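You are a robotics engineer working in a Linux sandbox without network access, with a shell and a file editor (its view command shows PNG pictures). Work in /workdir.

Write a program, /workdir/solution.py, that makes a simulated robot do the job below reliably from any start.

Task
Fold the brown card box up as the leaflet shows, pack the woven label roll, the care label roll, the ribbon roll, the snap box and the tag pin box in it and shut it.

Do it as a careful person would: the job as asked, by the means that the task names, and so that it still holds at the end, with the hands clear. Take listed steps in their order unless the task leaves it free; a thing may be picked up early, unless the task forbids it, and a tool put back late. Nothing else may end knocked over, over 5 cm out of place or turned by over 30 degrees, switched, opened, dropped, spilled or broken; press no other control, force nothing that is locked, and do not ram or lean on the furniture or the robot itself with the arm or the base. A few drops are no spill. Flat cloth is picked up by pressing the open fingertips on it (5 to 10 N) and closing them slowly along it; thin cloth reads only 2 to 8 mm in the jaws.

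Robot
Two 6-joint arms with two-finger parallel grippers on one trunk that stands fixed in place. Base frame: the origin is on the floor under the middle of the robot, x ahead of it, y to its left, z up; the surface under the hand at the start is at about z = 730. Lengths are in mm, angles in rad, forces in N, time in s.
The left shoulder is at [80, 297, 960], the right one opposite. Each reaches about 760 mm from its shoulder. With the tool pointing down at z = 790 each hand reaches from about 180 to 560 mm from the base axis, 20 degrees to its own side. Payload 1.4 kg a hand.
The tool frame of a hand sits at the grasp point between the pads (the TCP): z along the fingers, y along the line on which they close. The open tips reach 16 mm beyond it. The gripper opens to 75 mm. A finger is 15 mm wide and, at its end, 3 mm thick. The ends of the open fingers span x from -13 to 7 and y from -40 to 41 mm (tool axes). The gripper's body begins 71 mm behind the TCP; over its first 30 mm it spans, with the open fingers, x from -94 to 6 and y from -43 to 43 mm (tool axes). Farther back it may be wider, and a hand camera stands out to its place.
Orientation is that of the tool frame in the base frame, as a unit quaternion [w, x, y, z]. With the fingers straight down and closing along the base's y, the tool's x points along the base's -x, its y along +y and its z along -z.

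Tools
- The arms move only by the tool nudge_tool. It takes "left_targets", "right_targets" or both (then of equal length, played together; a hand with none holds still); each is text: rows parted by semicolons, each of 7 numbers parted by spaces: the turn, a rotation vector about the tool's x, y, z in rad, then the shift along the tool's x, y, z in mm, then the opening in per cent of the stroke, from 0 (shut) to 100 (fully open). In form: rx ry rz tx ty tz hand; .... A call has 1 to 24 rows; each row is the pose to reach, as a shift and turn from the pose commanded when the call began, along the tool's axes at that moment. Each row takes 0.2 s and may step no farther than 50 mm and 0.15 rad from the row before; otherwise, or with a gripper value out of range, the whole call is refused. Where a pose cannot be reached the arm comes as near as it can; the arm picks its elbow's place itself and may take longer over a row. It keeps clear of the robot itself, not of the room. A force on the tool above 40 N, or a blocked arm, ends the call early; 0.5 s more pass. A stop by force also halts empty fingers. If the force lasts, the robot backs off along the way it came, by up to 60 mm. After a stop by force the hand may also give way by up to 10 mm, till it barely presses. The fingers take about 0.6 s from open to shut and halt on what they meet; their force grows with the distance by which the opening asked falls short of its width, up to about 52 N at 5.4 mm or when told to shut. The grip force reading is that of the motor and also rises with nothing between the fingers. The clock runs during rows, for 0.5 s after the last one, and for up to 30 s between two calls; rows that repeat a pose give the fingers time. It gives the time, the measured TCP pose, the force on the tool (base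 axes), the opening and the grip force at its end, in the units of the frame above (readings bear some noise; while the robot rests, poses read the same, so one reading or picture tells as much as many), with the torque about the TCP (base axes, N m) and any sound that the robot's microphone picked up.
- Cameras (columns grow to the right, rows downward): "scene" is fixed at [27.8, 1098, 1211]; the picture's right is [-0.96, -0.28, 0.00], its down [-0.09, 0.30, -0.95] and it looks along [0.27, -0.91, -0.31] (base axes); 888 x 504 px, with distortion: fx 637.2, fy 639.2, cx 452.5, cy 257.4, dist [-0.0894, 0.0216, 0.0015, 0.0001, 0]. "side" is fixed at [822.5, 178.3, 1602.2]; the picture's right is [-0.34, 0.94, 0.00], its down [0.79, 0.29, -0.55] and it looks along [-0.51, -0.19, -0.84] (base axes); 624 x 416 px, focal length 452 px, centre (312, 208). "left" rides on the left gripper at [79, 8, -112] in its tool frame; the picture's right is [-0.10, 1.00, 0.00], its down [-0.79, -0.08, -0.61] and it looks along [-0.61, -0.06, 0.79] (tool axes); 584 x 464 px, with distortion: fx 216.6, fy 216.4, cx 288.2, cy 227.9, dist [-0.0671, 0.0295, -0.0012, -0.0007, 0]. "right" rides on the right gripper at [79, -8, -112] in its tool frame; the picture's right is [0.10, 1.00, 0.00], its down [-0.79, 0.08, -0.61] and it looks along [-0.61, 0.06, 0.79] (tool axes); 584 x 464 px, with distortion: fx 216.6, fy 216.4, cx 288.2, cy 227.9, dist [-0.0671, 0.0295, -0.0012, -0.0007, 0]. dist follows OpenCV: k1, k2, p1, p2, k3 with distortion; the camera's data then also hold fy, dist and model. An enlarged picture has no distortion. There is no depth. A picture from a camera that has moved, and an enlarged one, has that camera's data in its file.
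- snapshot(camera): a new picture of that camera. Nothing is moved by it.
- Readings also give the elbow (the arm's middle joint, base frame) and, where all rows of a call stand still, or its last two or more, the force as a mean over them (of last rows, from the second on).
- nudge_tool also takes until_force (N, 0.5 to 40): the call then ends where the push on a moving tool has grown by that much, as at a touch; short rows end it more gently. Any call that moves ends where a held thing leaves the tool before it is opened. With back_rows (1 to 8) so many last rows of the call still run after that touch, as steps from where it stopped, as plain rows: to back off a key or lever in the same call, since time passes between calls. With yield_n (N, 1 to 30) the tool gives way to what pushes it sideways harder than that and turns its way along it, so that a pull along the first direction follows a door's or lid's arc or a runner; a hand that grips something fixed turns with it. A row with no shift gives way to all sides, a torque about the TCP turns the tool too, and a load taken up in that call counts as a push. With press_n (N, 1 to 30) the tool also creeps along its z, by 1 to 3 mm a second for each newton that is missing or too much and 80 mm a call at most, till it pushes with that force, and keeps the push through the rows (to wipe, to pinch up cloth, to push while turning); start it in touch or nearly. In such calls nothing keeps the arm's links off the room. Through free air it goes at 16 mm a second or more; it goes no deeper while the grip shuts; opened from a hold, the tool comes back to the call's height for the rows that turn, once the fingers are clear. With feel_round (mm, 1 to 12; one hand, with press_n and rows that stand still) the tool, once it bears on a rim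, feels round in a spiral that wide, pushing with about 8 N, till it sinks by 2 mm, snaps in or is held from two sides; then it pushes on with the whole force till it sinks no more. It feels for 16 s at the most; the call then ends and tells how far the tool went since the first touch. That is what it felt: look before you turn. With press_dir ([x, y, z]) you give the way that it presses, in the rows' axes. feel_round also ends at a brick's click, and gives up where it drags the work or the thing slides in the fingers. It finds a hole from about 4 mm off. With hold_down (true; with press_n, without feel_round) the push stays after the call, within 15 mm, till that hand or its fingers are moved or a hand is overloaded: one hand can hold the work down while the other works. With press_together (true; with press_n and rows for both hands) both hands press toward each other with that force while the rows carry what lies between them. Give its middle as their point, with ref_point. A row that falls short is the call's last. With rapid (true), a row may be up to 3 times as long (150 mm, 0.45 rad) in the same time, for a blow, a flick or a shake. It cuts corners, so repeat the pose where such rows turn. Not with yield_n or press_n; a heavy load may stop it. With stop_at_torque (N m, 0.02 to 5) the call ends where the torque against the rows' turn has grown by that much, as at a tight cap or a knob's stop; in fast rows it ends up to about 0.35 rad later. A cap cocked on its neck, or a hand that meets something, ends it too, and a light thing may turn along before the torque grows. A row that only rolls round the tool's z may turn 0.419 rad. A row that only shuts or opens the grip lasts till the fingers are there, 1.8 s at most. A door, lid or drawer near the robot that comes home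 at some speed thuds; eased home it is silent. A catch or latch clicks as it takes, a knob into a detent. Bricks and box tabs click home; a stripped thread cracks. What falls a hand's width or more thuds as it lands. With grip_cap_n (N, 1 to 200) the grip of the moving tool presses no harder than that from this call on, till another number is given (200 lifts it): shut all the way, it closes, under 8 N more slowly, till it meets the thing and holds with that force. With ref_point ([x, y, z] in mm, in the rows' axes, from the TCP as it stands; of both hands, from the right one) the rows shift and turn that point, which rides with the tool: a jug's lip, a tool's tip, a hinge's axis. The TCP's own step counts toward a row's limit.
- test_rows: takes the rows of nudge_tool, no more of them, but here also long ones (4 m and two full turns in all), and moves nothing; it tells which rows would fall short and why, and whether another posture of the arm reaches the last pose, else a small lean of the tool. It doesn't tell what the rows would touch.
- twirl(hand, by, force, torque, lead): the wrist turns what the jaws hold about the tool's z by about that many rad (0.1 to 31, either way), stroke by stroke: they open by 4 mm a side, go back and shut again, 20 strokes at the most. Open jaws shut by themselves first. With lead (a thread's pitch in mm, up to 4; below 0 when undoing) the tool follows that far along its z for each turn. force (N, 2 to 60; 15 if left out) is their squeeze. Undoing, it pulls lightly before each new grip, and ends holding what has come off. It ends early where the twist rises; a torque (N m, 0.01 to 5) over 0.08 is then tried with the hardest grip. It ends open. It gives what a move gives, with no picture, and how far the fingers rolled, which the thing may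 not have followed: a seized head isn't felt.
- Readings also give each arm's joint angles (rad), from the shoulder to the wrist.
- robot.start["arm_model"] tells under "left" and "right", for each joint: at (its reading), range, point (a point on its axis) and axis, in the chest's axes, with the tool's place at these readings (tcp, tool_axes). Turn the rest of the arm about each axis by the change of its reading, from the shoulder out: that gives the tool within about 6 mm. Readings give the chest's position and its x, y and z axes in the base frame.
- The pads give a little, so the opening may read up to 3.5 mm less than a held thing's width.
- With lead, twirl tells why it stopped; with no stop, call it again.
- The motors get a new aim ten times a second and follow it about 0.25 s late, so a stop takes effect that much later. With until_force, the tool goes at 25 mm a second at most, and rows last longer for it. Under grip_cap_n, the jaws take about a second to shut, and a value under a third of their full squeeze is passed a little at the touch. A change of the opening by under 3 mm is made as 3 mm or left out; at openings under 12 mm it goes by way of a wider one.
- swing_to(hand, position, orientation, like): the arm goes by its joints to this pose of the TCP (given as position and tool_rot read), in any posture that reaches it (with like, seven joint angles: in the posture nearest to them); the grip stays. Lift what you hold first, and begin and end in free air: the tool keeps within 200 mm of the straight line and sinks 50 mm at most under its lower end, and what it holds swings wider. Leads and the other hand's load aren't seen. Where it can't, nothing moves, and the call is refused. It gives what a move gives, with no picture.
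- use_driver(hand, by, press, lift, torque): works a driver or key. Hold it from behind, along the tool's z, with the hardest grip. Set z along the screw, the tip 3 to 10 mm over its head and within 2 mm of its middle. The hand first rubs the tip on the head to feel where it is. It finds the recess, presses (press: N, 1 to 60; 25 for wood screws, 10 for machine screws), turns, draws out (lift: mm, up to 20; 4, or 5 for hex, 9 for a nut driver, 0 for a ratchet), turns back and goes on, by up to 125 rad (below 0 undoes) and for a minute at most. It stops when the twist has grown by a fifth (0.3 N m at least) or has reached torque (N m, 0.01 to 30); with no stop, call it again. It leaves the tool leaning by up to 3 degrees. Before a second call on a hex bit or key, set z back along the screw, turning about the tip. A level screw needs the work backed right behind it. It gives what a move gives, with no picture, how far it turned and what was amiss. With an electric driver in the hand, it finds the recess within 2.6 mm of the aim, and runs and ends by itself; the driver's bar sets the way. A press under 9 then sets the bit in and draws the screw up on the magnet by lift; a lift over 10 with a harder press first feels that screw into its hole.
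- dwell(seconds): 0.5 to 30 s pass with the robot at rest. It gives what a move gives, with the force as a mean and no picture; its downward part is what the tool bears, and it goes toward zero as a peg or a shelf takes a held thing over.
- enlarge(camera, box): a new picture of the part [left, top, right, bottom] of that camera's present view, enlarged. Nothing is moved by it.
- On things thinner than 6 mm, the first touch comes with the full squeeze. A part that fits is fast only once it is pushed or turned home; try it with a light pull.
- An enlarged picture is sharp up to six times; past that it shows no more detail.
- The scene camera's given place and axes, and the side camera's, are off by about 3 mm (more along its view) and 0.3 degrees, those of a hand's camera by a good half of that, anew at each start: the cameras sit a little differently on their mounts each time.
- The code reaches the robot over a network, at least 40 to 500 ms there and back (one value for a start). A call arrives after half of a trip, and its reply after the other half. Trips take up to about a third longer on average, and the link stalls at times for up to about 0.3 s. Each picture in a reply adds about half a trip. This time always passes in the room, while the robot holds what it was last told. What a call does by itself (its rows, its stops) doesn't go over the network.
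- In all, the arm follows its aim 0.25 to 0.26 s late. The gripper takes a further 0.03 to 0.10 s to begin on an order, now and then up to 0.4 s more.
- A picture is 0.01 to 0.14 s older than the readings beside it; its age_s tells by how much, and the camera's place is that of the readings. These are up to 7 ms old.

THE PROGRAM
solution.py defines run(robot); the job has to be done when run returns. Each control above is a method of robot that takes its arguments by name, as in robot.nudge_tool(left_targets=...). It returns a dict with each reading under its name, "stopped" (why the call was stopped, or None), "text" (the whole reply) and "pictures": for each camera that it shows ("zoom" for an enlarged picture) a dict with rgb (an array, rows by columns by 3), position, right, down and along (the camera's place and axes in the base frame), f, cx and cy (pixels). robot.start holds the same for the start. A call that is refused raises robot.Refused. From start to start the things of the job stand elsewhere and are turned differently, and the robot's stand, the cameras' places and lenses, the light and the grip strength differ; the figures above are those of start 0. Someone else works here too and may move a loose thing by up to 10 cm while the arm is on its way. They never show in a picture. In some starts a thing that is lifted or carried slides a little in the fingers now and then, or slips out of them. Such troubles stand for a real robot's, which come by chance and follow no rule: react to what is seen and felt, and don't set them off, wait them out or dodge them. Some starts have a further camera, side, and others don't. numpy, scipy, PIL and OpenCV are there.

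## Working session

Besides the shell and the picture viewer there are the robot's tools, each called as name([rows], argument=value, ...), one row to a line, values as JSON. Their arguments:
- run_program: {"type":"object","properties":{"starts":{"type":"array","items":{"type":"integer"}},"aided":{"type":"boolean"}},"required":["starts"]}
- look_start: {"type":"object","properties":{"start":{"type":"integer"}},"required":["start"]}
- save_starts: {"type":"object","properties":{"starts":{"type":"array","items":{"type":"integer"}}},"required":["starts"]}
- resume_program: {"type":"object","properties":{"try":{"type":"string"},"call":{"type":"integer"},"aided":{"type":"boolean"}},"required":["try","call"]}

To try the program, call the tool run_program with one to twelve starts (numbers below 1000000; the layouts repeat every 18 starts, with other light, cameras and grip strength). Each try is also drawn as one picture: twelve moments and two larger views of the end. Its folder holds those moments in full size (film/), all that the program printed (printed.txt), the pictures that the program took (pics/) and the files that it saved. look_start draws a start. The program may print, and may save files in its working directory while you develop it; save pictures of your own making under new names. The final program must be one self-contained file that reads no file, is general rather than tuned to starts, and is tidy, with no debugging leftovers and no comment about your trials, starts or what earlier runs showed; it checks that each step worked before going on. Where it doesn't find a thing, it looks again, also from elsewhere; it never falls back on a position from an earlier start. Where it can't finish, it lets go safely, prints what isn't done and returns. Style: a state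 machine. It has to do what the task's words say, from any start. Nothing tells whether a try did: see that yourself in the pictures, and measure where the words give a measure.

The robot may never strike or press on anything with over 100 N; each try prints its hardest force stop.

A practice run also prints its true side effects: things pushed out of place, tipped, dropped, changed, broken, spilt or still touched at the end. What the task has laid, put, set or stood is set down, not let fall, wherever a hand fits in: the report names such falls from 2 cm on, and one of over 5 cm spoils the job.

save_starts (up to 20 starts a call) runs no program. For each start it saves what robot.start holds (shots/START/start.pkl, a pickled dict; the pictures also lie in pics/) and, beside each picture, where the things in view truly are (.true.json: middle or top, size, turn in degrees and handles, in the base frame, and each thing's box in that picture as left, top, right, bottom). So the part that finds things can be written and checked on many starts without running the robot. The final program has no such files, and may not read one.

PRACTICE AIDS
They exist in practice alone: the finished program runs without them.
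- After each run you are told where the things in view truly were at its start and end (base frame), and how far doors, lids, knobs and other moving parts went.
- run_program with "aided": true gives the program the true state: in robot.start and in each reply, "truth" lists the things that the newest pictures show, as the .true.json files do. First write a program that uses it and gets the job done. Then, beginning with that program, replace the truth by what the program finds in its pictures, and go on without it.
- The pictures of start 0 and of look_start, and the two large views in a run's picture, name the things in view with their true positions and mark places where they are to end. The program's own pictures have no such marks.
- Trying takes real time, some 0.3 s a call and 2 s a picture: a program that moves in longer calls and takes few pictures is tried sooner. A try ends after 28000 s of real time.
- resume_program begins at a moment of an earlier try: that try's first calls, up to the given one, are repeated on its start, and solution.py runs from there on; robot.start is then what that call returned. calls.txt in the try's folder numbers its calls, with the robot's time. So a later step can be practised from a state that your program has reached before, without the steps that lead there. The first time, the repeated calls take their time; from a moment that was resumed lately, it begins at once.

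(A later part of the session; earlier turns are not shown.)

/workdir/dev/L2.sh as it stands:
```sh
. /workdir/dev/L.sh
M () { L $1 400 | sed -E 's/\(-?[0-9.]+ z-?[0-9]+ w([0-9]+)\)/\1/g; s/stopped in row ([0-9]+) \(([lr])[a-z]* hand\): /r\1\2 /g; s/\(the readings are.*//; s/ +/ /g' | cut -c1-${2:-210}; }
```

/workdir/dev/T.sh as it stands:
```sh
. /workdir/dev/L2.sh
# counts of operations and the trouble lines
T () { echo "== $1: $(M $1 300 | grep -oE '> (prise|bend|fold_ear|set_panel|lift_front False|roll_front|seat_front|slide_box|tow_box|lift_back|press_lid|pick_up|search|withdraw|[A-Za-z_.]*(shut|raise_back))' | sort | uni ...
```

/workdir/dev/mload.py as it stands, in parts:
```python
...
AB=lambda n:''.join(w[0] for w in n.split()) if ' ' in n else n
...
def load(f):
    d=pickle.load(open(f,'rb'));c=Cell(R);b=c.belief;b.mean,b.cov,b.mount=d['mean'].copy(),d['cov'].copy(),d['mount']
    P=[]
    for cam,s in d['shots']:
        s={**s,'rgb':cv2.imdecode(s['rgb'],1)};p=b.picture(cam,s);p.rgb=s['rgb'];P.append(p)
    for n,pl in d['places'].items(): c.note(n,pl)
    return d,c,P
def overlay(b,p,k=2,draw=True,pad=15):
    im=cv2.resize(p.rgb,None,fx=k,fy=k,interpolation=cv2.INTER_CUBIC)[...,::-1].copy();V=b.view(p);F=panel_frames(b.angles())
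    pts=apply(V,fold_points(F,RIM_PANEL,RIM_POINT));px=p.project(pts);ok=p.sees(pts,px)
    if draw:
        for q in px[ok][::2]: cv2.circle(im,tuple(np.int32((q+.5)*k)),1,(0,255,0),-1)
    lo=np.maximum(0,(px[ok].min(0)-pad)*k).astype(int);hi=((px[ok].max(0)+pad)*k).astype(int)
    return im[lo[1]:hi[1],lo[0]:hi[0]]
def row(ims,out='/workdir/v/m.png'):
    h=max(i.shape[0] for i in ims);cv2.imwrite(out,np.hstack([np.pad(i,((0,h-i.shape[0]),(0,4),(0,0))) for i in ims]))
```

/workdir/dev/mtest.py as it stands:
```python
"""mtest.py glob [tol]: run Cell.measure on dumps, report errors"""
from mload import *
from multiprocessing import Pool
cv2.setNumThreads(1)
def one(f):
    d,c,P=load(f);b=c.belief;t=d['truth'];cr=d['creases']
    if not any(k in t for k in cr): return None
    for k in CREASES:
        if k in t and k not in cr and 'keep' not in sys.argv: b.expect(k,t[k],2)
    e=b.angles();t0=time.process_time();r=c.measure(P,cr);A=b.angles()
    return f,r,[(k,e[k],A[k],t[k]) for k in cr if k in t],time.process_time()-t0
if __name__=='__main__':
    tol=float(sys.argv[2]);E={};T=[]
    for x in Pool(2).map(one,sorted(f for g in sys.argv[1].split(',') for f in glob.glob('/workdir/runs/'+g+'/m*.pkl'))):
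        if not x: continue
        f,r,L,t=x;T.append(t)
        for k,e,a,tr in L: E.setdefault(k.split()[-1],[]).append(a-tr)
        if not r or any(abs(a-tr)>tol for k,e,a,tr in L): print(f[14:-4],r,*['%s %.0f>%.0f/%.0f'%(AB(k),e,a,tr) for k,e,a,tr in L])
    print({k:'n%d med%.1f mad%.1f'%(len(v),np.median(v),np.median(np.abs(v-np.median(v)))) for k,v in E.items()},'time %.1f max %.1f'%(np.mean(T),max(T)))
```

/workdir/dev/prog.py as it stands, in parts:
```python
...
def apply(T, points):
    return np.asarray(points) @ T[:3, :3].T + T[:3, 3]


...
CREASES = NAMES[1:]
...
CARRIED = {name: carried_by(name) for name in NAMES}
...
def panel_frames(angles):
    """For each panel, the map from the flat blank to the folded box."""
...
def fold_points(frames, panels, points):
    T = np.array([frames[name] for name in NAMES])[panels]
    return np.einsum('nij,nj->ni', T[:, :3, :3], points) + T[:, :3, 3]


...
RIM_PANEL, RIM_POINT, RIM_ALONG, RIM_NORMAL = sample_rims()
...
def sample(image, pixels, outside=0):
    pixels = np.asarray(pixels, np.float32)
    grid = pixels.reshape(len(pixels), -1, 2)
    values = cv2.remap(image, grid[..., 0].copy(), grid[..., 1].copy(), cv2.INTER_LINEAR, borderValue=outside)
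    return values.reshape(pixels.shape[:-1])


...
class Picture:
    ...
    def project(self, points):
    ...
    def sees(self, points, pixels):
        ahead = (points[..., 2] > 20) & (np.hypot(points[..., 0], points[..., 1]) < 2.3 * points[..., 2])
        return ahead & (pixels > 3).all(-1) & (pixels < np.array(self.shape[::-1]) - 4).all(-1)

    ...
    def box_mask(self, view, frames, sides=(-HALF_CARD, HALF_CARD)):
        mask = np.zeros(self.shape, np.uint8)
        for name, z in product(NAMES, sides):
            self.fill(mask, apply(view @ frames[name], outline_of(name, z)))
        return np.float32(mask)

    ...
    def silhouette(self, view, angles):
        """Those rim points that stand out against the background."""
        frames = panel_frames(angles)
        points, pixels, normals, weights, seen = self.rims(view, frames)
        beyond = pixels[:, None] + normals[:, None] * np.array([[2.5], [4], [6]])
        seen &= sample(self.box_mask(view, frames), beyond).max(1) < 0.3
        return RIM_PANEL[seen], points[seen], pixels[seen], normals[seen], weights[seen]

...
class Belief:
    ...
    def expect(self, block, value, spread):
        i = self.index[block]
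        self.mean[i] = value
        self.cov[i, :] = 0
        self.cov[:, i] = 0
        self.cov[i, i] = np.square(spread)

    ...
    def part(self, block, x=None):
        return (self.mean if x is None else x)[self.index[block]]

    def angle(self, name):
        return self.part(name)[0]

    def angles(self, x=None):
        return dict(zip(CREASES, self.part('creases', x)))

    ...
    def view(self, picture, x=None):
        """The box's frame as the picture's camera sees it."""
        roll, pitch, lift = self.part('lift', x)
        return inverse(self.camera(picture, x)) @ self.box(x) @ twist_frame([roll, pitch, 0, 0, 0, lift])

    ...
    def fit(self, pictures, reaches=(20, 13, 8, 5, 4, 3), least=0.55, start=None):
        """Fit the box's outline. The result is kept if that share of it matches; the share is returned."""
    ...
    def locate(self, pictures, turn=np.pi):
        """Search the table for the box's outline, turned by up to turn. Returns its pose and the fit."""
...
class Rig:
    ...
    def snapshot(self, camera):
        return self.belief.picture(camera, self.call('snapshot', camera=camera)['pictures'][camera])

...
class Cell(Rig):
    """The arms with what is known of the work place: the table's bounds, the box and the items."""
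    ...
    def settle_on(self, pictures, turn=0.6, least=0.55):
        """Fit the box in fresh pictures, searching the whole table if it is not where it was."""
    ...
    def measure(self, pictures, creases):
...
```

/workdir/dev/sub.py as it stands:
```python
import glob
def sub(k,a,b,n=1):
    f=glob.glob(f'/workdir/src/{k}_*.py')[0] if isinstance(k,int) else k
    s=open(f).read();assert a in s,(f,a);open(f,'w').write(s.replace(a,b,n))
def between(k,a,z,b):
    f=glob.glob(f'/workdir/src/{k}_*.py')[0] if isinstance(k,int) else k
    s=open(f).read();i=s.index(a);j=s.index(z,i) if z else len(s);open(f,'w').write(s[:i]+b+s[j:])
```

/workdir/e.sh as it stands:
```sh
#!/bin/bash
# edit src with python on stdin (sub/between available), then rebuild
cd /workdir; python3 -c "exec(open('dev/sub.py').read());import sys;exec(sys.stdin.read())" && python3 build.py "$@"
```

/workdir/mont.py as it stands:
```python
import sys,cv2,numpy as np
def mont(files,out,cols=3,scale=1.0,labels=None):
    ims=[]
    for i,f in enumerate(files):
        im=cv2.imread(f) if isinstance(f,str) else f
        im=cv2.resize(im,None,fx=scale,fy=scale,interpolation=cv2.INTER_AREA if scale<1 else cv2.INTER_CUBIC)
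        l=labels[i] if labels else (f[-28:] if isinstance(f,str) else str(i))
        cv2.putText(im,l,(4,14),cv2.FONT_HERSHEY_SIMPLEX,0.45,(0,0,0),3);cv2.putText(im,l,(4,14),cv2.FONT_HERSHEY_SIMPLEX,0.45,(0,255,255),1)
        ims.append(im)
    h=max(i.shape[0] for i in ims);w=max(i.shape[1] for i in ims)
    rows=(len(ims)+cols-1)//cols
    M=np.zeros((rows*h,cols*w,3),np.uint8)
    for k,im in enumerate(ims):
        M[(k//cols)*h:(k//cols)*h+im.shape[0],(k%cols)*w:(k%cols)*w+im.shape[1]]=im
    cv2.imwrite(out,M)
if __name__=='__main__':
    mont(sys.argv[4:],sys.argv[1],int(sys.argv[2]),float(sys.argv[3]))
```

```bash
cd /workdir/dev && cat mload.py && time python3 mtest.py '117_*,109_*' 8 keep 2>&1 | cut -c1-200; . T.sh; M ../runs/117_start34 200 | sed -n '8,36p'
```

```text
import pickle,glob,sys,os,time
sys.path.insert(0,'/workdir/dev')
from prog import *
import prog
AB=lambda n:''.join(w[0] for w in n.split()) if ' ' in n else n
START=pickle.load(open('/workdir/shots/0/start.pkl','rb'))
class R: start=START
def load(f):
    d=pickle.load(open(f,'rb'));c=Cell(R);b=c.belief;b.mean,b.cov,b.mount=d['mean'].copy(),d['cov'].copy(),d['mount']
    P=[]
    for cam,s in d['shots']:
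        s={**s,'rgb':cv2.imdecode(s['rgb'],1)};p=b.picture(cam,s);p.rgb=s['rgb'];P.append(p)
    for n,pl in d['places'].items(): c.note(n,pl)
    return d,c,P
def overlay(b,p,k=2,draw=True,pad=15):
    im=cv2.resize(p.rgb,None,fx=k,fy=k,interpolation=cv2.INTER_CUBIC)[...,::-1].copy();V=b.view(p);F=panel_frames(b.angles())
    pts=apply(V,fold_points(F,RIM_PANEL,RIM_POINT));px=p.project(pts);ok=p.sees(pts,px)
    if draw:
        for q in px[ok][::2]: cv2.circle(im,tuple(np.int32((q+.5)*k)),1,(0,255,0),-1)
    lo=np.maximum(0,(px[ok].min(0)-pad)*k).astype(int);hi=((px[ok].max(0)+pad)*k).astype(int)
    return im[lo[1]:hi[1],lo[0]:hi[0]]
def row(ims,out='/workdir/v/m.png'):
    h=max(i.shape[0] for i in ims);cv2.imwrite(out,np.hstack([np.pad(i,((0,h-i.shape[0]),(0,4),(0,0))) for i in ims]))
109_start23/m0681 True back 88>86/87 lid 92>95/96 flap 87>94/84
109_start28/m0348 True front 89>89/90 top 88>68/78 inner 91>85/101
109_start28/m0755 True back 88>87/88 lid 92>93/96 flap 87>94/84
109_start29/m0359 True front 48>41/45 top 1>10/1 inner 1>-0/1
109_start29/m0388 True front 41>88/90 top 10>133/76 inner 0>41/103
109_start29/m0822 True back 88>86/87 lid 92>95/96 flap 87>96/84
109_start31/m0376 True front 89>50/52 top 88>51/43 inner 91>57/65
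109_start31/m0404 True front 89>89/90 top 88>65/72 inner 91>89/106
109_start31/m0424 True front 89>49/52 top 88>52/43 inner 91>57/66
109_start31/m0446 True front 89>49/52 top 88>52/43 inner 91>58/67
109_start31/m0473 True front 50>83/90 top 52>45/71 inner 58>115/107
109_start31/m0493 True front 89>89/90 top 88>64/71 inner 91>90/108
109_start31/m0513 True front 89>52/52 top 88>25/43 inner 91>85/68
109_start32/m0301 True front 89>50/52 top 88>54/45 inner 91>54/63
109_start32/m0326 True front 89>89/90 top 88>65/73 inner 91>120/106
109_start32/m0346 True front 89>89/90 top 88>34/75 inner 91>31/104
109_start32/m0391 True front 89>89/90 top 71>37/75 inner 100>115/104
109_start32/m0415 True front 89>89/90 top 36>36/71 inner 115>116/107
109_start32/m0438 True front 89>33/52
109_start33/m0357 True front 46>49/52 top 4>50/34 inner 5>56/71
109_start33/m0384 True front 50>50/52 top 50>49/34 inner 56>57/72
109_start33/m0409 True front 89>49/52 top 88>54/35 inner 91>53/72
109_start33/m0434 True front 89>49/52 top 88>51/35 inner 91>56/72
109_start33/m0459 True front 89>49/52 top 88>51/35 inner 91>57/72
109_start33/m0485 True front 89>49/52 top 88>53/35 inner 91>54/72
117_start34/m0139 False ls 95>99/83 lfe 0>37/-9 lbe 0>-15/-10
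117_start34/m0143 True ls 99>93/83 lfe 37>2/-9 lbe -15>-16/-10
117_start34/m0158 False ls 93>93/68 lfe 2>15/-9 lbe 94>80/76
117_start34/m0162 False ls 93>93/68 lfe 15>89/-9 lbe 80>81/76
117_start34/m0167 False ls 93>92/68 lfe 89>16/-9 lbe 81>80/76
117_start34/m0171 False ls 92>94/68 lfe 16>13/-9 lbe 80>81/76
117_start34/m0176 False ls 94>91/68 lfe 13>14/-9 lbe 81>80/76
117_start34/m0180 True ls 91>84/68 lfe 14>6/-9 lbe 80>78/76
117_start34/m0195 True ls 84>77/69 lfe 6>4/-9 lbe 94>92/88
117_start34/m0225 False ls 75>79/48 lfe 92>31/-5 lbe 92>93/88
117_start34/m0229 False ls 79>71/48 lfe 31>14/-5 lbe 93>90/88
117_start34/m0234 True ls 71>66/48 lfe 14>7/-5 lbe 90>78/88
117_start34/m0416 True front 89>42/54 top 88>29/55 inner 91>45/2
117_start34/m0441 True front 89>40/52 top 88>30/57 inner 91>45/1
117_start34/m0467 True front 89>41/52 top 88>30/57 inner 91>45/2
117_start34/m0506 True front 89>53/54 top 88>44/58 inner 91>45/31
117_start34/m0530 True front 89>88/89 top 88>83/81 inner 91>71/98
117_start34/m0888 True back 88>87/87 lid 92>94/96 flap 87>93/84
117_start35/m0324 True front 89>89/90 top 88>68/80 inner 91>85/99
117_start47/m0177 True rs 95>89/83 rfe 0>-1/-10 rbe 0>-11/-11
117_start47/m0207 False rs 88>52/70 rfe -1>-5/-10 rbe 94>88/79
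117_start47/m0211 False rs 52>70/70 rfe -5>-7/-10 rbe 88>79/79
117_start47/m0302 False rs 88>44/84
117_start47/m0306 False rs 44>125/84
117_start47/m0311 False rs 125>64/84
117_start47/m0389 True front 89>87/89 top 88>127/83 inner 91>51/96
117_start49/m0388 True front 89>97/90 top 88>9/80 inner 91>9/99
117_start49/m0872 True back 88>86/87 lid 92>91/96 flap 87>95/84
117_start50/m0295 True front 89>50/52 top 88>45/58 inner 91>49/31
117_start50/m0317 True front 89>89/90 top 88>65/78 inner 91>90/100
117_start51/m0376 True front 89>89/90 top 88>66/79 inner 91>87/100
117_start51/m0749 True back 88>86/87 lid 92>95/96 flap 87>94/84
{'side': 'n92 med0.4 mad0.3', 'ear': 'n205 med0.4 mad0.6', 'front': 'n60 med-1.0 mad0.7', 'top': 'n50 med-0.4 mad9.5', 'inner': 'n50 med0.3 mad10.0', 'wing': 'n26 med0.8 mad0.6', 'flap': 'n21 med-1.5 
[78]> bend right side 170 R s25 (25,-0.15,1,0.2) L s25 gap39 410,9,-168 rs=85/84 rfe=-12/-13 rbe=-13/-13
[96]> slide_box L s25 ((0,-140),left,0,0,9) R s25 ((0,200),right,0,0,9) gap131 373,43,-175 
> prise left side L s25 (48,0,1,0) 75 74 64 64 63 75 63 63 61 = True
[122]> bend left side 170 L s13 (25,-0.15,1,0.2) R s25 gap37 @139 FAIL 0.47 390,53,-178 ls=99/83 lfe=37/-9 lbe=-15/-10 @143 0.67 378,49,-174 ls=93/83 lfe=2/-9 lbe=-16/-10
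[143]> fold_ear left back ear 161 R s25 (R,0.4,23.3) L s25 gap45 LOOK@146 True (0.544,0.667) @158 FAIL 0.45 395,55,-179 ls=93/68 lfe=15/-9 lbe=80/76 @162 FAIL 0.44 393,55,-179 ls=93/68 lfe=89/-9 lbe=8
ears: the box was not recognised
> withdraw @167 FAIL 0.45 393,54,-179 ls=92/68 lfe=16/-9 lbe=80/76
ears: the box was not recognised @171 FAIL 0.44 392,54,-179 ls=94/68 lfe=13/-9 lbe=81/76
> withdraw @176 FAIL 0.45 392,54,-178 ls=91/68 lfe=14/-9 lbe=80/76 @180 0.56 383,51,-176 ls=84/68 lfe=6/-9 lbe=78/76
[180]> fold_ear left back ear 161 R s25 (R,0.8,13.3) L s25 gap34 LOOK@183 True (0.631,0.662) @195 0.73 379,50,-174 ls=77/69 lfe=4/-9 lbe=92/88
[195]> fold_ear right back ear 161 R s25 (R,0,23.8) L s25 gap56 373,48,-172 rs=77 ls=76 rfe=-13/-13 lfe=4/-9 rbe=91/91
[210]> fold_ear left front ear 158 L s25 (R,0.4,11.6) R s25 gap49 LOOK@213 True (0.619,0.737) @225 FAIL 0.46 389,54,-181 ls=79/48 lfe=31/-5 lbe=93/88 @229 FAIL 0.52 382,52,-178 ls=71/48 lfe=14/-5 lbe=
ears: the box was not recognised
> withdraw @234 0.58 378,52,-177 ls=66/48 lfe=7/-5 lbe=78/88
[234]> fold_ear left back ear 161 R s25 (R,0.4,14.5) L s25 gap48 371,50,-174 ls=50/48 lfe=2/-4 lbe=89/88
[249]> fold_ear left front ear 158 L s25 (R,0,11.7) R s25 gap103 369,50,-175 ls=38/38 lfe=-3/-3 lbe=88/88
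[264]> fold_ear left front ear 158 L s25 (R,0.8,17.3) R s25 gap45 370,48,-175 ls=29/30 lfe=-2/-2 lbe=88/88
[279]> fold_ear left front ear 158 L s24 (R,0,10.8) R s25 gap141 369,48,-175 ls=28/28 lfe=-2/-2 lbe=88/88
[294]> fold_ear right front ear 158 L s11 (R,0.8,22.5) R s25 gap45 368,49,-175 rs=72 rfe=92/92 rbe=91/91
[309]> set_panel right side 95 R s21 (0,0.25,-1,0) 371,47,-175 rs=86
[319]> set_panel left side 95 L s25 (0,0.5,-1,0) 375,49,-175 ls=28/28
[329]> slide_box L s25 ((0,-140),left,0,0,9) R s25 ((0,200),right,0,0,9) gap134 373,10,-176 
> lift_front False L s25 (0,0,1,0) R s25 gap45
> lift_front True L s25 (0,0,1,0) R s25 gap34 374,10,-176 front=10/11 top=-0/-1 inner=-0/-1
[365]> lift_front False L s25 (0,0,1,0) R s25 gap45
> lift_front True L s25 (0,0,1,0) R s25 gap33 375,9,-176 front=45/47 top=0/1 inner=5/1
[389]> roll_front L s10 (0,0,1,0) R s19 gap22 @416 0.86 376,-0,-176 front=42/54 top=29/55 inner=45/2
[416]> roll_front L s25 (0,0,1,0) R s16 gap25 @441 0.86 376,-6,-176 front=40/52 top=30/57 inner=45/1
[441]> roll_front L s25 (0,0,1,0) R s20 gap23 @467 0.86 377,-11,-176 front=41/52 top=30/57 inner=45/2
real	8m2.209s
user	14m57.310s
sys	0m2.035s
```

```bash
cd /workdir/dev && . T.sh; M ../runs/117_start34 220 | sed -n '37,48p'; cat > t1.py <<'E'
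from mload import *
ims=[]
for f in sys.argv[1:]:
    d,c,P=load('/workdir/runs/'+f+'.pkl');b=c.belief
    for p in P:
        ims.append(overlay(b,p,1.6,False))
    cv2.imwrite('/workdir/v/card.png',np.hstack([np.uint8(p.card*255) for p in P]))
row(ims)
E
python3 t1.py 117_start34/m0139; python3 ../mont.py ../v/m2.png 1 1 ../v/m.png ../v/card.png
```

```text
[467]> slide_box L s25 ((0,-20),left,0,0.25,6) R s25 ((0,200),right,0,0,12) gap45 @478 0.88 373,16,-175 front=41/52 top=30/57 inner=45/2
> roll_front L s25 (0,0,1,0) R s16 gap25 STOP@486 r6l the held t 372,14,-175 front=53/54 top=44/58 inner=45/31
[506]> roll_front L s25 (-15,0,1,0) R s19 gap29 @523 heard: click, click @530 0.84 373,15,-176 rs=91/90 ls=90 lfe=90 front=88/89 top=83/81 inner=71/98
> seat_front L s25 (0,0,1) @541 0.84 374,15,-176 front=87/89 top=88/90 inner=91/89
[541]> tow_box L s25 (0,0,-1,0) @554 0.80 396,104,-165 lfe=90/-3
> prise right wing R s25 (0,0,1,0) 75 75 58 56 55 75 55 54 53 = True
[569]> bend right wing 170 R s25 (26,-0.15,-1,0.2) L s16 gap32 @588 0.82 390,103,-165 ls=90/30 lfe=90 rw=99/97
[588]> tow_box L s25 (0,0,-1,0) @601 0.76 383,92,-183 ls=90 lfe=90/-4
> prise left wing R s25 (-13,0,-1,0) 75 75 60 59 57 75 58 58 56 = True
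[616]> bend left wing 170 R s25 (-26,0.15,-1,0.12) L s14 gap25 @633 0.67 388,90,-184 ls=90/30 lfe=90/-3 lw=97/97
[633]> prise flap R s25 (0,0,-1,0) 75 75 62 61 58 75 59 58 53 = True
[648]> bend flap 125 R s25 (55,-0.15,-1,0.2) L s25 gap32 LOOK@651 True (0.602,0.292,0.624) @664 0.87 385,89,-183 ls=90 lfe=90 flap=48/50
```

View /workdir/v/m2.png

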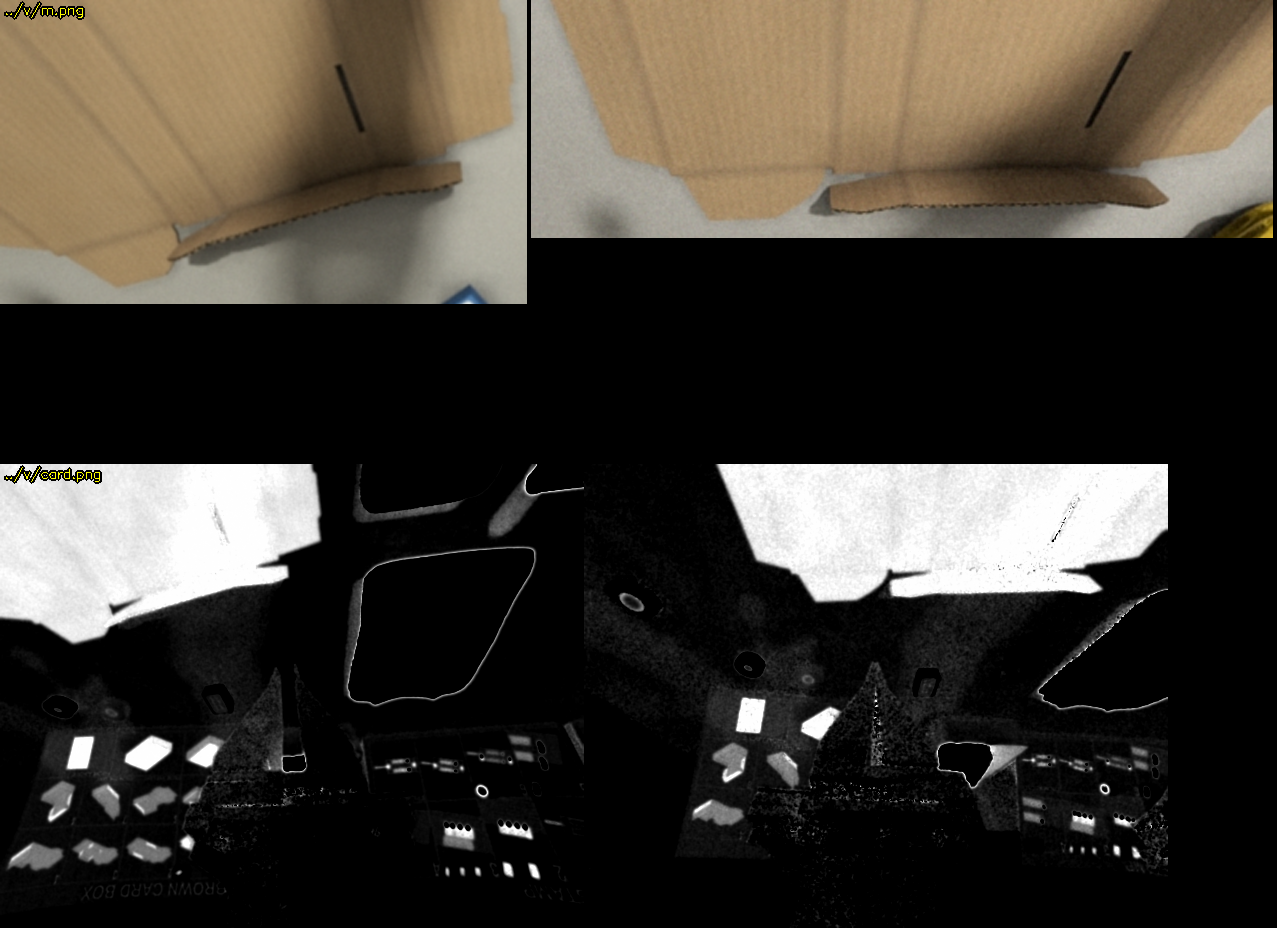

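```bash
cd /workdir && ./e.sh <<'EOF'
sub(2,"    def silhouette(self,view,angles):","    def silhouette(self,view,angles,ignored=()):")
sub(2,"        seen&=sample(self.box_mask(view,frames),beyond).max(1)<0.3\n","        seen&=(sample(self.box_mask(view,frames),beyond).max(1)<0.3)&~np.isin(RIM_PANEL,ignored)\n")
sub(2,"least=0.55,start=None):","least=0.55,start=None,ignored=()):")
sub(2,"picture.silhouette(self.view(picture,x),self.angles(x))","picture.silhouette(self.view(picture,x),self.angles(x),ignored)")
sub(5,"def settle_on(self,pictures,turn=0.6,least=0.55):","def settle_on(self,pictures,turn=0.6,least=0.55,ignored=()):")
sub(5,"belief.fit(pictures,least=0.7)>=0.7","belief.fit(pictures,least=0.7,ignored=ignored)>=0.7")
sub(5,"(26,18,12,8,5,4,3),least)>=least","(26,18,12,8,5,4,3),least,ignored=ignored)>=least")
sub(5,"""        for _ in range(2*bool(creases)):
            self.settle_on(pictures,least=0.35);""","""        for ignored in([i for name in creases for i in CARRIED[name]],())*bool(creases):
            self.settle_on(pictures,least=0.35,ignored=ignored);""")
EOF
cd dev; cat > mtest.py <<'E'
"""mtest.py globs tol [keep]: run Cell.measure on dumps (glob of run or run/mNNNN), report errors"""
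from mload import *
from multiprocessing import Pool
cv2.setNumThreads(1)
def one(f):
    d,c,P=load(f);b=c.belief;t=d['truth'];cr=d['creases']
    if not any(k in t for k in cr) or 'walls' in sys.argv and 'front' in cr: return None
    for k in CREASES:
        if k in t and k not in cr and 'keep' not in sys.argv: b.expect(k,t[k],2)
    e=b.angles();t0=time.process_time();S=[];fit=b.fit;b.fit=lambda *a,**k:(S.append(fit(*a,**k)),S[-1])[1];r=c.measure(P,cr);A=b.angles()
    return f,(r,np.round(S,2),(b.part('box')[:2]-t['box'][:2]).round() if 'box' in t else ''),[(k,e[k],A[k],t[k]) for k in cr if k in t],time.process_time()-t0
if __name__=='__main__':
    tol=float(sys.argv[2]);E={};T=[]
    for x in Pool(2).map(one,sorted(f for g in sys.argv[1].split(',') for f in glob.glob('/workdir/runs/'+g+('.pkl' if '/' in g else '/m*.pkl'))),1):
        if not x: continue
        f,r,L,t=x;T.append(t)
        for k,e,a,tr in L: E.setdefault(k.split()[-1],[]).append(a-tr)
        if not r[0] or any(abs(a-tr)>tol for k,e,a,tr in L if k not in('top','inner')): print(f[14:-4],*r,*['%s %.0f>%.0f/%.0f'%(AB(k),e,a,tr) for k,e,a,tr in L])
    print({k:'n%d med%.1f mad%.1f'%(len(v),np.median(v),np.median(np.abs(v-np.median(v)))) for k,v in E.items()},'time %.1f max %.1f'%(np.mean(T),max(T)))
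E
time python3 mtest.py '117_start34/m01[3-9]*,117_start34/m02[23]*,117_start47/m0177,117_start47/m02[01]*,117_start47/m03[01]*' 5 keep
```

```text
3294 lines; long: [1087, 1215, 2711, 3010]
117_start34/m0139 True [0.8  0.88] [1. 2.] ls 95>84/83 lfe 0>-2/-9 lbe 0>-9/-10
117_start34/m0143 False [0.48 0.46 0.43 0.44 0.42 0.47 0.5  0.5  0.51] [14.  5.] ls 99>99/83 lfe 37>4/-9 lbe -15>-18/-10
117_start34/m0162 False [0.51 0.5  0.44 0.44 0.45 0.44 0.44 0.45 0.43] [21.  9.] ls 93>93/68 lfe 15>89/-9 lbe 80>81/76
117_start34/m0167 False [0.42 0.43 0.43 0.43 0.44 0.44 0.45 0.45 0.46] [23.  9.] ls 93>93/68 lfe 89>48/-9 lbe 81>81/76
117_start34/m0171 False [0.5  0.5  0.41 0.42 0.42 0.42 0.41 0.41 0.4 ] [21.  8.] ls 92>94/68 lfe 16>21/-9 lbe 80>81/76
117_start34/m0176 False [0.48 0.49 0.48 0.47 0.46 0.47 0.47 0.47 0.46] [20.  8.] ls 94>91/68 lfe 13>14/-9 lbe 81>80/76
117_start34/m0180 False [0.49 0.49 0.43 0.42 0.42 0.43 0.43 0.44 0.42] [21.  9.] ls 91>95/68 lfe 14>12/-9 lbe 80>80/76
117_start34/m0229 False [0.47 0.48 0.42 0.41 0.41 0.41 0.41 0.39 0.4 ] [24. 10.] ls 79>85/48 lfe 31>28/-5 lbe 93>94/88
117_start47/m0177 True [0.75 0.78 0.78 0.79 0.79] [6. 4.] rs 95>87/83 rfe 0>-4/-10 rbe 0>-9/-11
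117_start47/m0207 False [0.54 0.44 0.39 0.38 0.39 0.37 0.37 0.37 0.36] [24.  0.] rs 88>83/70 rfe -1>7/-10 rbe 94>89/79
117_start47/m0211 False [0.53 0.52 0.51 0.51 0.51 0.49 0.49 0.5  0.5 ] [-2.  5.] rs 52>71/70 rfe -5>-7/-10 rbe 88>79/79
117_start47/m0302 False [0.56 0.29 0.56 0.34 0.34 0.15 0.34 0.34 0.34 0.16 0.34] [1. 4.] rs 88>45/84
117_start47/m0306 False [0.48 0.48 0.28 0.28 0.15 0.28 0.28 0.28 0.15 0.28] [-1.  6.] rs 44>122/84
117_start47/m0311 False [0.39 0.31 0.37 0.49 0.49 0.5  0.54 0.56 0.41 0.54] [7. 6.] rs 125>78/84
{'side': 'n20 med2.5 mad9.1', 'ear': 'n32 med3.7 mad3.2'} time 5.2 max 8.0
real	0m55.608s
user	1m45.778s
sys	0m0.318s
```

```bash
cd /workdir/dev && . T.sh; M ../runs/117_start47 230 | sed -n '1,20p'; cat > t1.py <<'E'
from mload import *
ims=[]
for f in sys.argv[1:]:
    d,c,P=load('/workdir/runs/'+f+'.pkl');b=c.belief;t=d['truth']
    print({AB(k):(round(b.angle(k)),round(t[k])) for k in CREASES if k in t})
    for k in CREASES:
        if k in t: b.expect(k,t[k],1)
    print(c.settle_on(P,least=0.3),b.part('box'),t['box'],b.fit(P))
    for p in P: ims.append(overlay(b,p,1.5))
row(ims)
E
python3 t1.py 117_start47/m0177
```

```text
 [0] s0.96 l1.02 r1.02 l0.98 r0.97 l0.99 l1.00 l0.95 r0.99 r1.00 r0.98 edge None edge None edge 210 edge 226
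> search ITEM@33 sb 1.53 [-4 11] 3.5 ITEM@33 tpb 1.54 [-1 11] 3.5 ITEM@33 tpb 1.51 [-4 9] -8.5 = ()
[33]> slide_box R s25 ((0,-140),right,0,0,9) L s25 ((0,200),left,0,0,9) gap105 397,-30,-8 
> prise left side R s25 (0,0,1,0) 75 74 66 64 63 74 62 62 61 = True
[59]> bend left side 170 L s25 (0,0.15,-1,0.2) R s21 gap35 BLOCK [-3 -6 -5 -11 5 -4] [0 -1 -0 -2 -2 1] STOP@65 r17l the arm w
sides: stopped: r17l the arm was blocked (hand on something outside); the commanded pose is now the measured one
> withdraw 399,-25,-9 ls=8 lfe=-0/0 lbe=3/0
[74]> prise left side R s25 (-25,0,1,0) 74 74 66 62 60 75 62 62 60 = True
[89]> bend left side 170 L s25 (-25,0,-1,0.2) R s15 gap30 LOOK@92 True (0.497,1.01) SHORT@97 3 BLOCK [-4 5 -8 -7 2 -5] [-1 2 -5 -2 -1 -1] STOP@98 r2l the arm wa
sides: stopped: r2l the arm was blocked (hand on something outside); the commanded pose is now the measured one
> withdraw 398,-19,-13 ls=37/38 lfe=0/0 lbe=5/0
[107]> slide_box R s25 ((0,-140),right,0,0.25,9) L s25 ((0,200),left,0,0.25,9) gap224 397,-25,-6 lbe=4
> bend left side 170 L s25 (-25,0,-1,0.12) R s21 gap30 397,-24,-6 ls=88/88 lfe=-40/-40 lbe=-40/-40
[133]> slide_box R s25 ((0,-140),right,0,0,9) L s25 ((0,200),left,0,0,9) gap151 376,-41,-5 
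> prise right side R s22 (-48,0,-1,0) LOOK@148 True (0.688,0.698) 74 74 66 66 65 75 66 66 65 = True
[160]> bend right side 170 R s21 (-25,0.15,-1,0.12) L s24 gap30 @177 0.69 385,-46,-7 rs=89/83 rfe=-1/-10 rbe=-11/-11
[177]> fold_ear left back ear 161 L s24 (R,0,26.6) R s25 gap64 LOOK@180 True (0.496,0.91) @192 0.85 375,-45,-8 rs=89 ls=83 rfe=-1/-10 lfe=-40 lbe=93/94
[192]> fold_ear right back ear 161 L s25 (R,0.4,22.7) R s25 gap32 LOOK@195 True (0.612,0.782) @207 FAIL 0.45 384,-43,-9 rs=52/70 rfe=-5/-10 rbe=88/79 @211 FAIL 0.49 376,-42,-8 rs=70/70 rfe=-7/-10 rbe=79/79
ears: the box was not recognised
> withdraw 377,-44,-8 rs=70/70 rfe=-10/-10 rbe=79/79
{'rs': (95, 83), 'rfe': (0, -10), 'rbe': (0, -11), 'front': (0, 0), 'top': (0, 0), 'inner': (0, 0), 'back': (0, 0), 'lid': (0, 0), 'rw': (0, 0)}
True [ 3.79684263e+02 -4.37540380e+01 -1.37640114e-01] [ 3.77000000e+02 -4.90000000e+01 -1.57079633e-01] 0.9946524064171123
```

View /workdir/v/m.png

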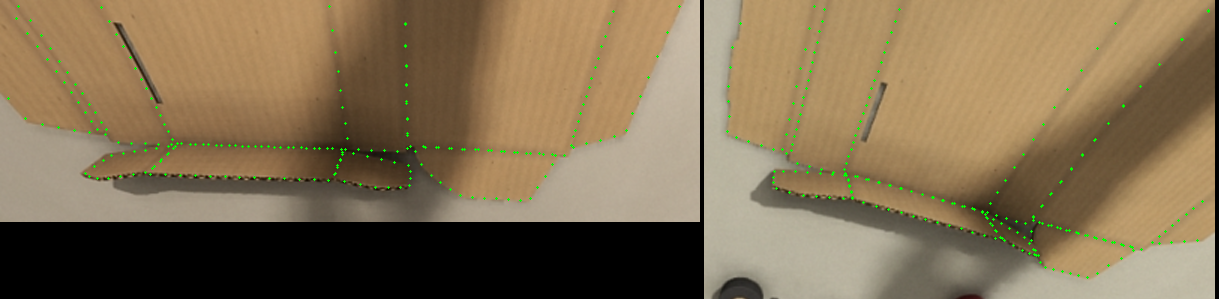

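```bash
cd /workdir/dev && python3 t1.py 117_start47/m0302; python3 t1.py 117_start47/m0207 >/dev/null; python3 t1.py 117_start47/m0302 117_start47/m0207 | tail -2
```

```text
{'rs': (88, 84), 'rfe': (88, 88), 'rbe': (86, 87), 'front': (0, 0), 'top': (0, 1), 'inner': (0, 0), 'back': (0, 0), 'lid': (0, 0), 'rw': (0, 0)}
True [ 3.76819897e+02 -4.00096764e+01 -1.19802346e-01] [ 3.7600000e+02 -4.4000000e+01 -1.3962634e-01] 0.5066666666666667
{'rs': (88, 70), 'rfe': (-1, -10), 'rbe': (94, 79), 'front': (0, 0), 'top': (0, 1), 'inner': (0, 0), 'back': (0, 0), 'lid': (0, 0), 'rw': (0, 0)}
True [ 3.93995892e+02 -4.59995826e+01 -1.29151154e-01] [ 3.77000000e+02 -4.80000000e+01 -1.57079633e-01] 0.44933920704845814
```

View /workdir/v/m.png

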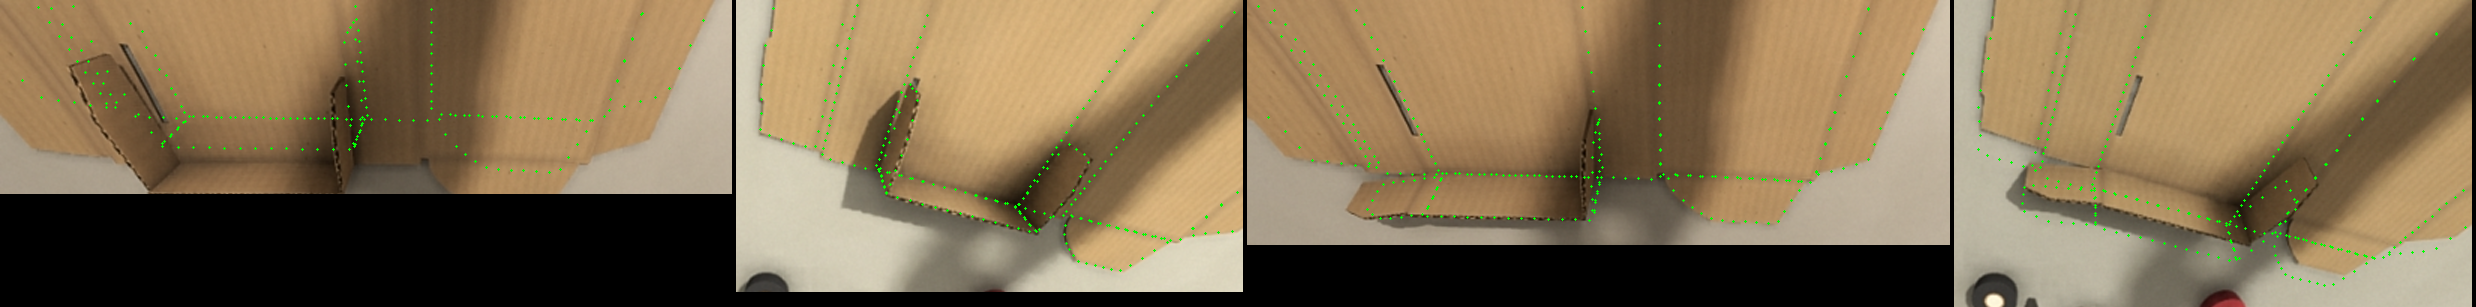

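```bash
cd /workdir/dev && cat > t2.py <<'E'
from mload import *
np.set_printoptions(precision=3,suppress=True,linewidth=200)
for f in sys.argv[1:]:
    d,c,P=load('/workdir/runs/'+f+'.pkl');b=c.belief;t=d['truth']
    print(f,'offL',b.part('offset left'),'sd',np.sqrt(np.diag(b.cov))[b.index['offset left']])
    for k in CREASES:
        if k in t: b.expect(k,t[k],1)
    m,cv=b.mean.copy(),b.cov.copy()
    for p,(cam,s) in zip(P,d['shots']):
        b.mean,b.cov=m.copy(),cv.copy();b.expect('box',b.locate([p],0.3)[0],[12,12,.07]);r=b.fit([p],(26,18,12,8,5,4,3),0.3)
        print('  ',cam,'age',s.get('age_s'),p.joints,'%.2f'%r,(b.part('box')-t['box'])*[1,1,57])
E
python3 t2.py 117_start47/m0{177,192,207,211,231,246,277,292,302,306,311}; sed -n '296,312p' ../runs/117_start47/calls.txt | tr '\n' ';'
```

```text
117_start47/m0177 offL [-0.044  0.013  0.01   0.076 -0.01  -0.016] sd [0.004 0.006 0.008 0.007 0.003 0.005]
   left age 0.034 [0.484 1.026 0.537 1.31  1.611 0.465] 1.00 [2.939 3.58  1.024]
   right age 0.045 [0.251 0.848 0.903 1.351 1.609 0.275] 0.61 [5.562 4.015 2.247]
117_start47/m0192 offL [-0.045  0.011  0.01   0.079 -0.012 -0.016] sd [0.004 0.006 0.008 0.007 0.003 0.005]
   left age 0.045 [0.549 0.622 1.283 1.237 1.521 0.528] 0.89 [-2.987  4.971  1.161]
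   right age 0.046 [0.34  0.556 1.403 1.321 1.537 0.356] 0.88 [-0.694  5.04   1.064]
117_start47/m0207 offL [-0.045  0.012  0.009  0.079 -0.012 -0.016] sd [0.003 0.005 0.008 0.007 0.003 0.005]
   left age 0.033 [0.49  1.024 0.554 1.31  1.612 0.477] 0.73 [17.434  2.182  1.624]
   right age 0.047 [0.252 0.858 0.884 1.353 1.606 0.269] 0.99 [0.496 3.168 1.333]
117_start47/m0211 offL [-0.045  0.012  0.009  0.079 -0.012 -0.016] sd [0.003 0.005 0.008 0.007 0.003 0.005]
   left age 0.026 [0.522 0.745 0.831 1.196 1.702 0.493] 0.83 [-17.864  13.469   0.822]
   right age 0.027 [0.262 0.734 0.859 1.384 1.63  0.277] 1.00 [-1.076  5.004  1.476]
117_start47/m0231 offL [-0.044  0.012  0.009  0.078 -0.012 -0.016] sd [0.003 0.005 0.008 0.007 0.003 0.005]
   left age 0.03 [0.513 0.845 0.837 1.182 1.659 0.489] 0.99 [0.637 5.221 1.154]
   right age 0.021 [0.245 0.845 0.907 1.344 1.608 0.258] 1.00 [0.65  3.26  1.306]
117_start47/m0246 offL [-0.044  0.013  0.009  0.078 -0.012 -0.015] sd [0.003 0.005 0.008 0.006 0.003 0.004]
   left age 0.024 [0.512 0.855 0.817 1.185 1.662 0.491] 0.99 [0.571 4.91  1.154]
   right age 0.015 [0.244 0.853 0.884 1.352 1.606 0.262] 0.99 [-1.004  5.375  1.684]
117_start47/m0277 offL [-0.044  0.014  0.008  0.077 -0.012 -0.015] sd [0.003 0.005 0.008 0.006 0.003 0.004]
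   left age 0.04 [0.546 0.609 1.296 1.228 1.517 0.53 ] 1.00 [-2.804  4.015  1.296]
   right age 0.021 [0.338 0.558 1.413 1.316 1.533 0.352] 1.00 [-0.91   4.507  1.216]
117_start47/m0292 offL [-0.044  0.014  0.009  0.077 -0.011 -0.015] sd [0.003 0.005 0.008 0.006 0.003 0.004]
   left age 0.03 [0.514 0.852 0.847 1.17  1.658 0.493] 0.99 [1.981 6.298 1.641]
   right age 0.031 [0.242 0.845 0.907 1.345 1.605 0.256] 0.99 [-0.554  5.551  1.663]
117_start47/m0302 offL [-0.044  0.014  0.009  0.077 -0.011 -0.015] sd [0.003 0.005 0.007 0.006 0.003 0.004]
   left age 0.022 [0.495 1.042 0.507 1.281 1.615 0.473] 0.58 [32.048 -2.271  2.074]
   right age 0.046 [0.252 0.851 0.888 1.356 1.607 0.273] 1.00 [1.045 4.596 1.107]
117_start47/m0306 offL [-0.044  0.014  0.009  0.077 -0.011 -0.015] sd [0.003 0.005 0.007 0.006 0.003 0.004]
   left age 0.033 [0.517 0.749 0.834 1.199 1.701 0.487] 0.55 [-40.736  26.607   1.449]
   right age 0.034 [0.262 0.735 0.858 1.387 1.63  0.276] 1.00 [-0.868  5.707  1.398]
117_start47/m0311 offL [-0.044  0.014  0.009  0.077 -0.011 -0.015] sd [0.003 0.005 0.007 0.006 0.003 0.004]
   left age 0.036 [0.484 1.013 0.567 1.313 1.607 0.467] 0.84 [14.348  0.953  1.623]
   right age 0.027 [0.257 0.87  0.886 1.348 1.6   0.275] 0.98 [0.632 5.355 1.2  ]
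296 526.2 s nudge_tool;297 530.6 s nudge_tool;298 533.0 s nudge_tool;299 536.2 s nudge_tool;300 537.0 s nudge_tool;301 537.1 s snapshot;302 537.2 s snapshot;303 542.8 s nudge_tool;304 543.5 s nudge_tool;305 543.6 s snapshot;306 543.8 s snapshot;307 548.3 s nudge_tool;308 549.7 s nudge_tool;309 550.5 s nudge_tool;310 550.5 s snapshot;311 550.7 s snapshot;312 555.4 s nudge_tool;
```

```bash
cd /workdir/dev && cat > t3.py <<'E'
from mload import *
np.set_printoptions(precision=3,suppress=True,linewidth=200)
ims=[]
for f in sys.argv[1:]:
    d,c,P=load('/workdir/runs/'+f+'.pkl');b=c.belief;t=d['truth']
    for k in CREASES:
        if k in t: b.expect(k,t[k],1)
    b.expect('box',t['box']+[0,5,0.02],1);p=P[0];im=p.rgb[...,::-1].copy();V=b.view(p);F=panel_frames(b.angles())
    pts=apply(V,fold_points(F,RIM_PANEL,RIM_POINT));px=p.project(pts)
    for q in px[p.sees(pts,px)][::2]: cv2.circle(im,tuple(np.int32(q+.5)),1,(0,255,0),-1)
    ims.append(im[:330,60:520]);print(p.reported[:3,3],p.reported[:3,2])
row(ims)
E
python3 t3.py 117_start47/m0{177,302,211,306}
```

```text
[ 406.7   66.5 1003.2] [ 0.787 -0.128 -0.604]
[411.2  58.1 999.7] [ 0.809 -0.142 -0.571]
[ 375.1   68.8 1047.2] [ 0.86  -0.104 -0.5  ]
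[ 375.8   71.2 1045.2] [ 0.855 -0.102 -0.508]
```

View /workdir/v/m.png

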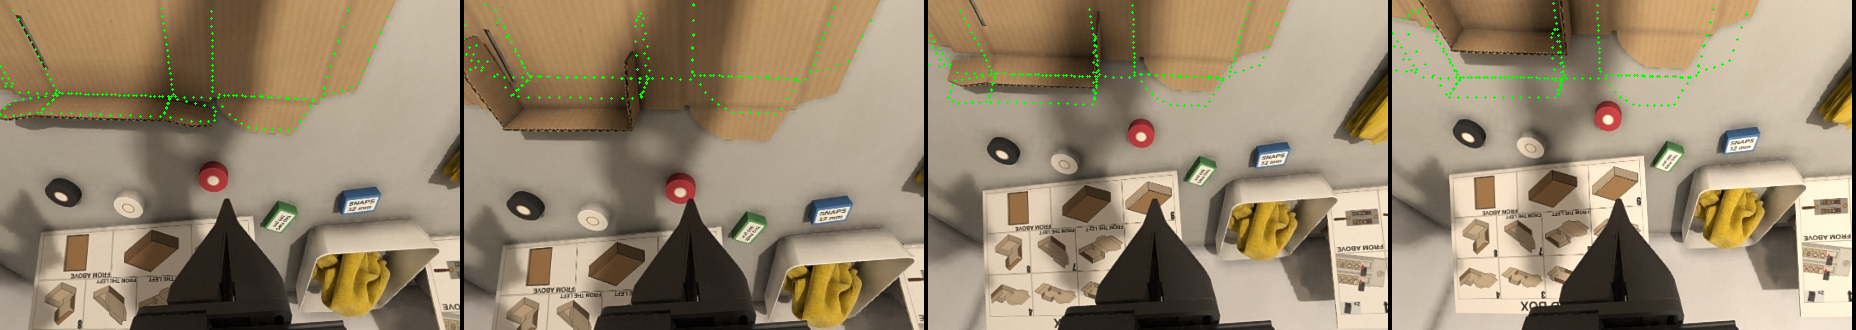

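```bash
cd /workdir && cat > dev/x_st.py <<'E'
def run_x(robot):
    def red(r):
        s=r['pictures']['left'];a=np.float32(s['rgb']);m=(a[...,0]>1.9*a[...,1])&(a[...,0]>90)&(a[...,0]>1.7*a[...,2]);m[230:]=0
        y,x=np.nonzero(m);return np.round([np.median(x),np.median(y)]),np.round(s['position'],1),np.round(s['along'],3),s.get('age_s')
    for i in range(5):
        r=robot.snapshot(camera='left');print(r.get('t'),*red(r))
    for i in range(3):
        r=robot.dwell(seconds=0.6);print(r['t'],r['left_joint angles'],r['left_contact_force'],r['left_ft_torque'],r['stopped'])
        r=robot.snapshot(camera='left');print(r.get('t'),*red(r))
E
python3 build.py dev extra=x_st.py
```

```text
3427 lines; long: [1087, 1215, 2711, 3010]
```

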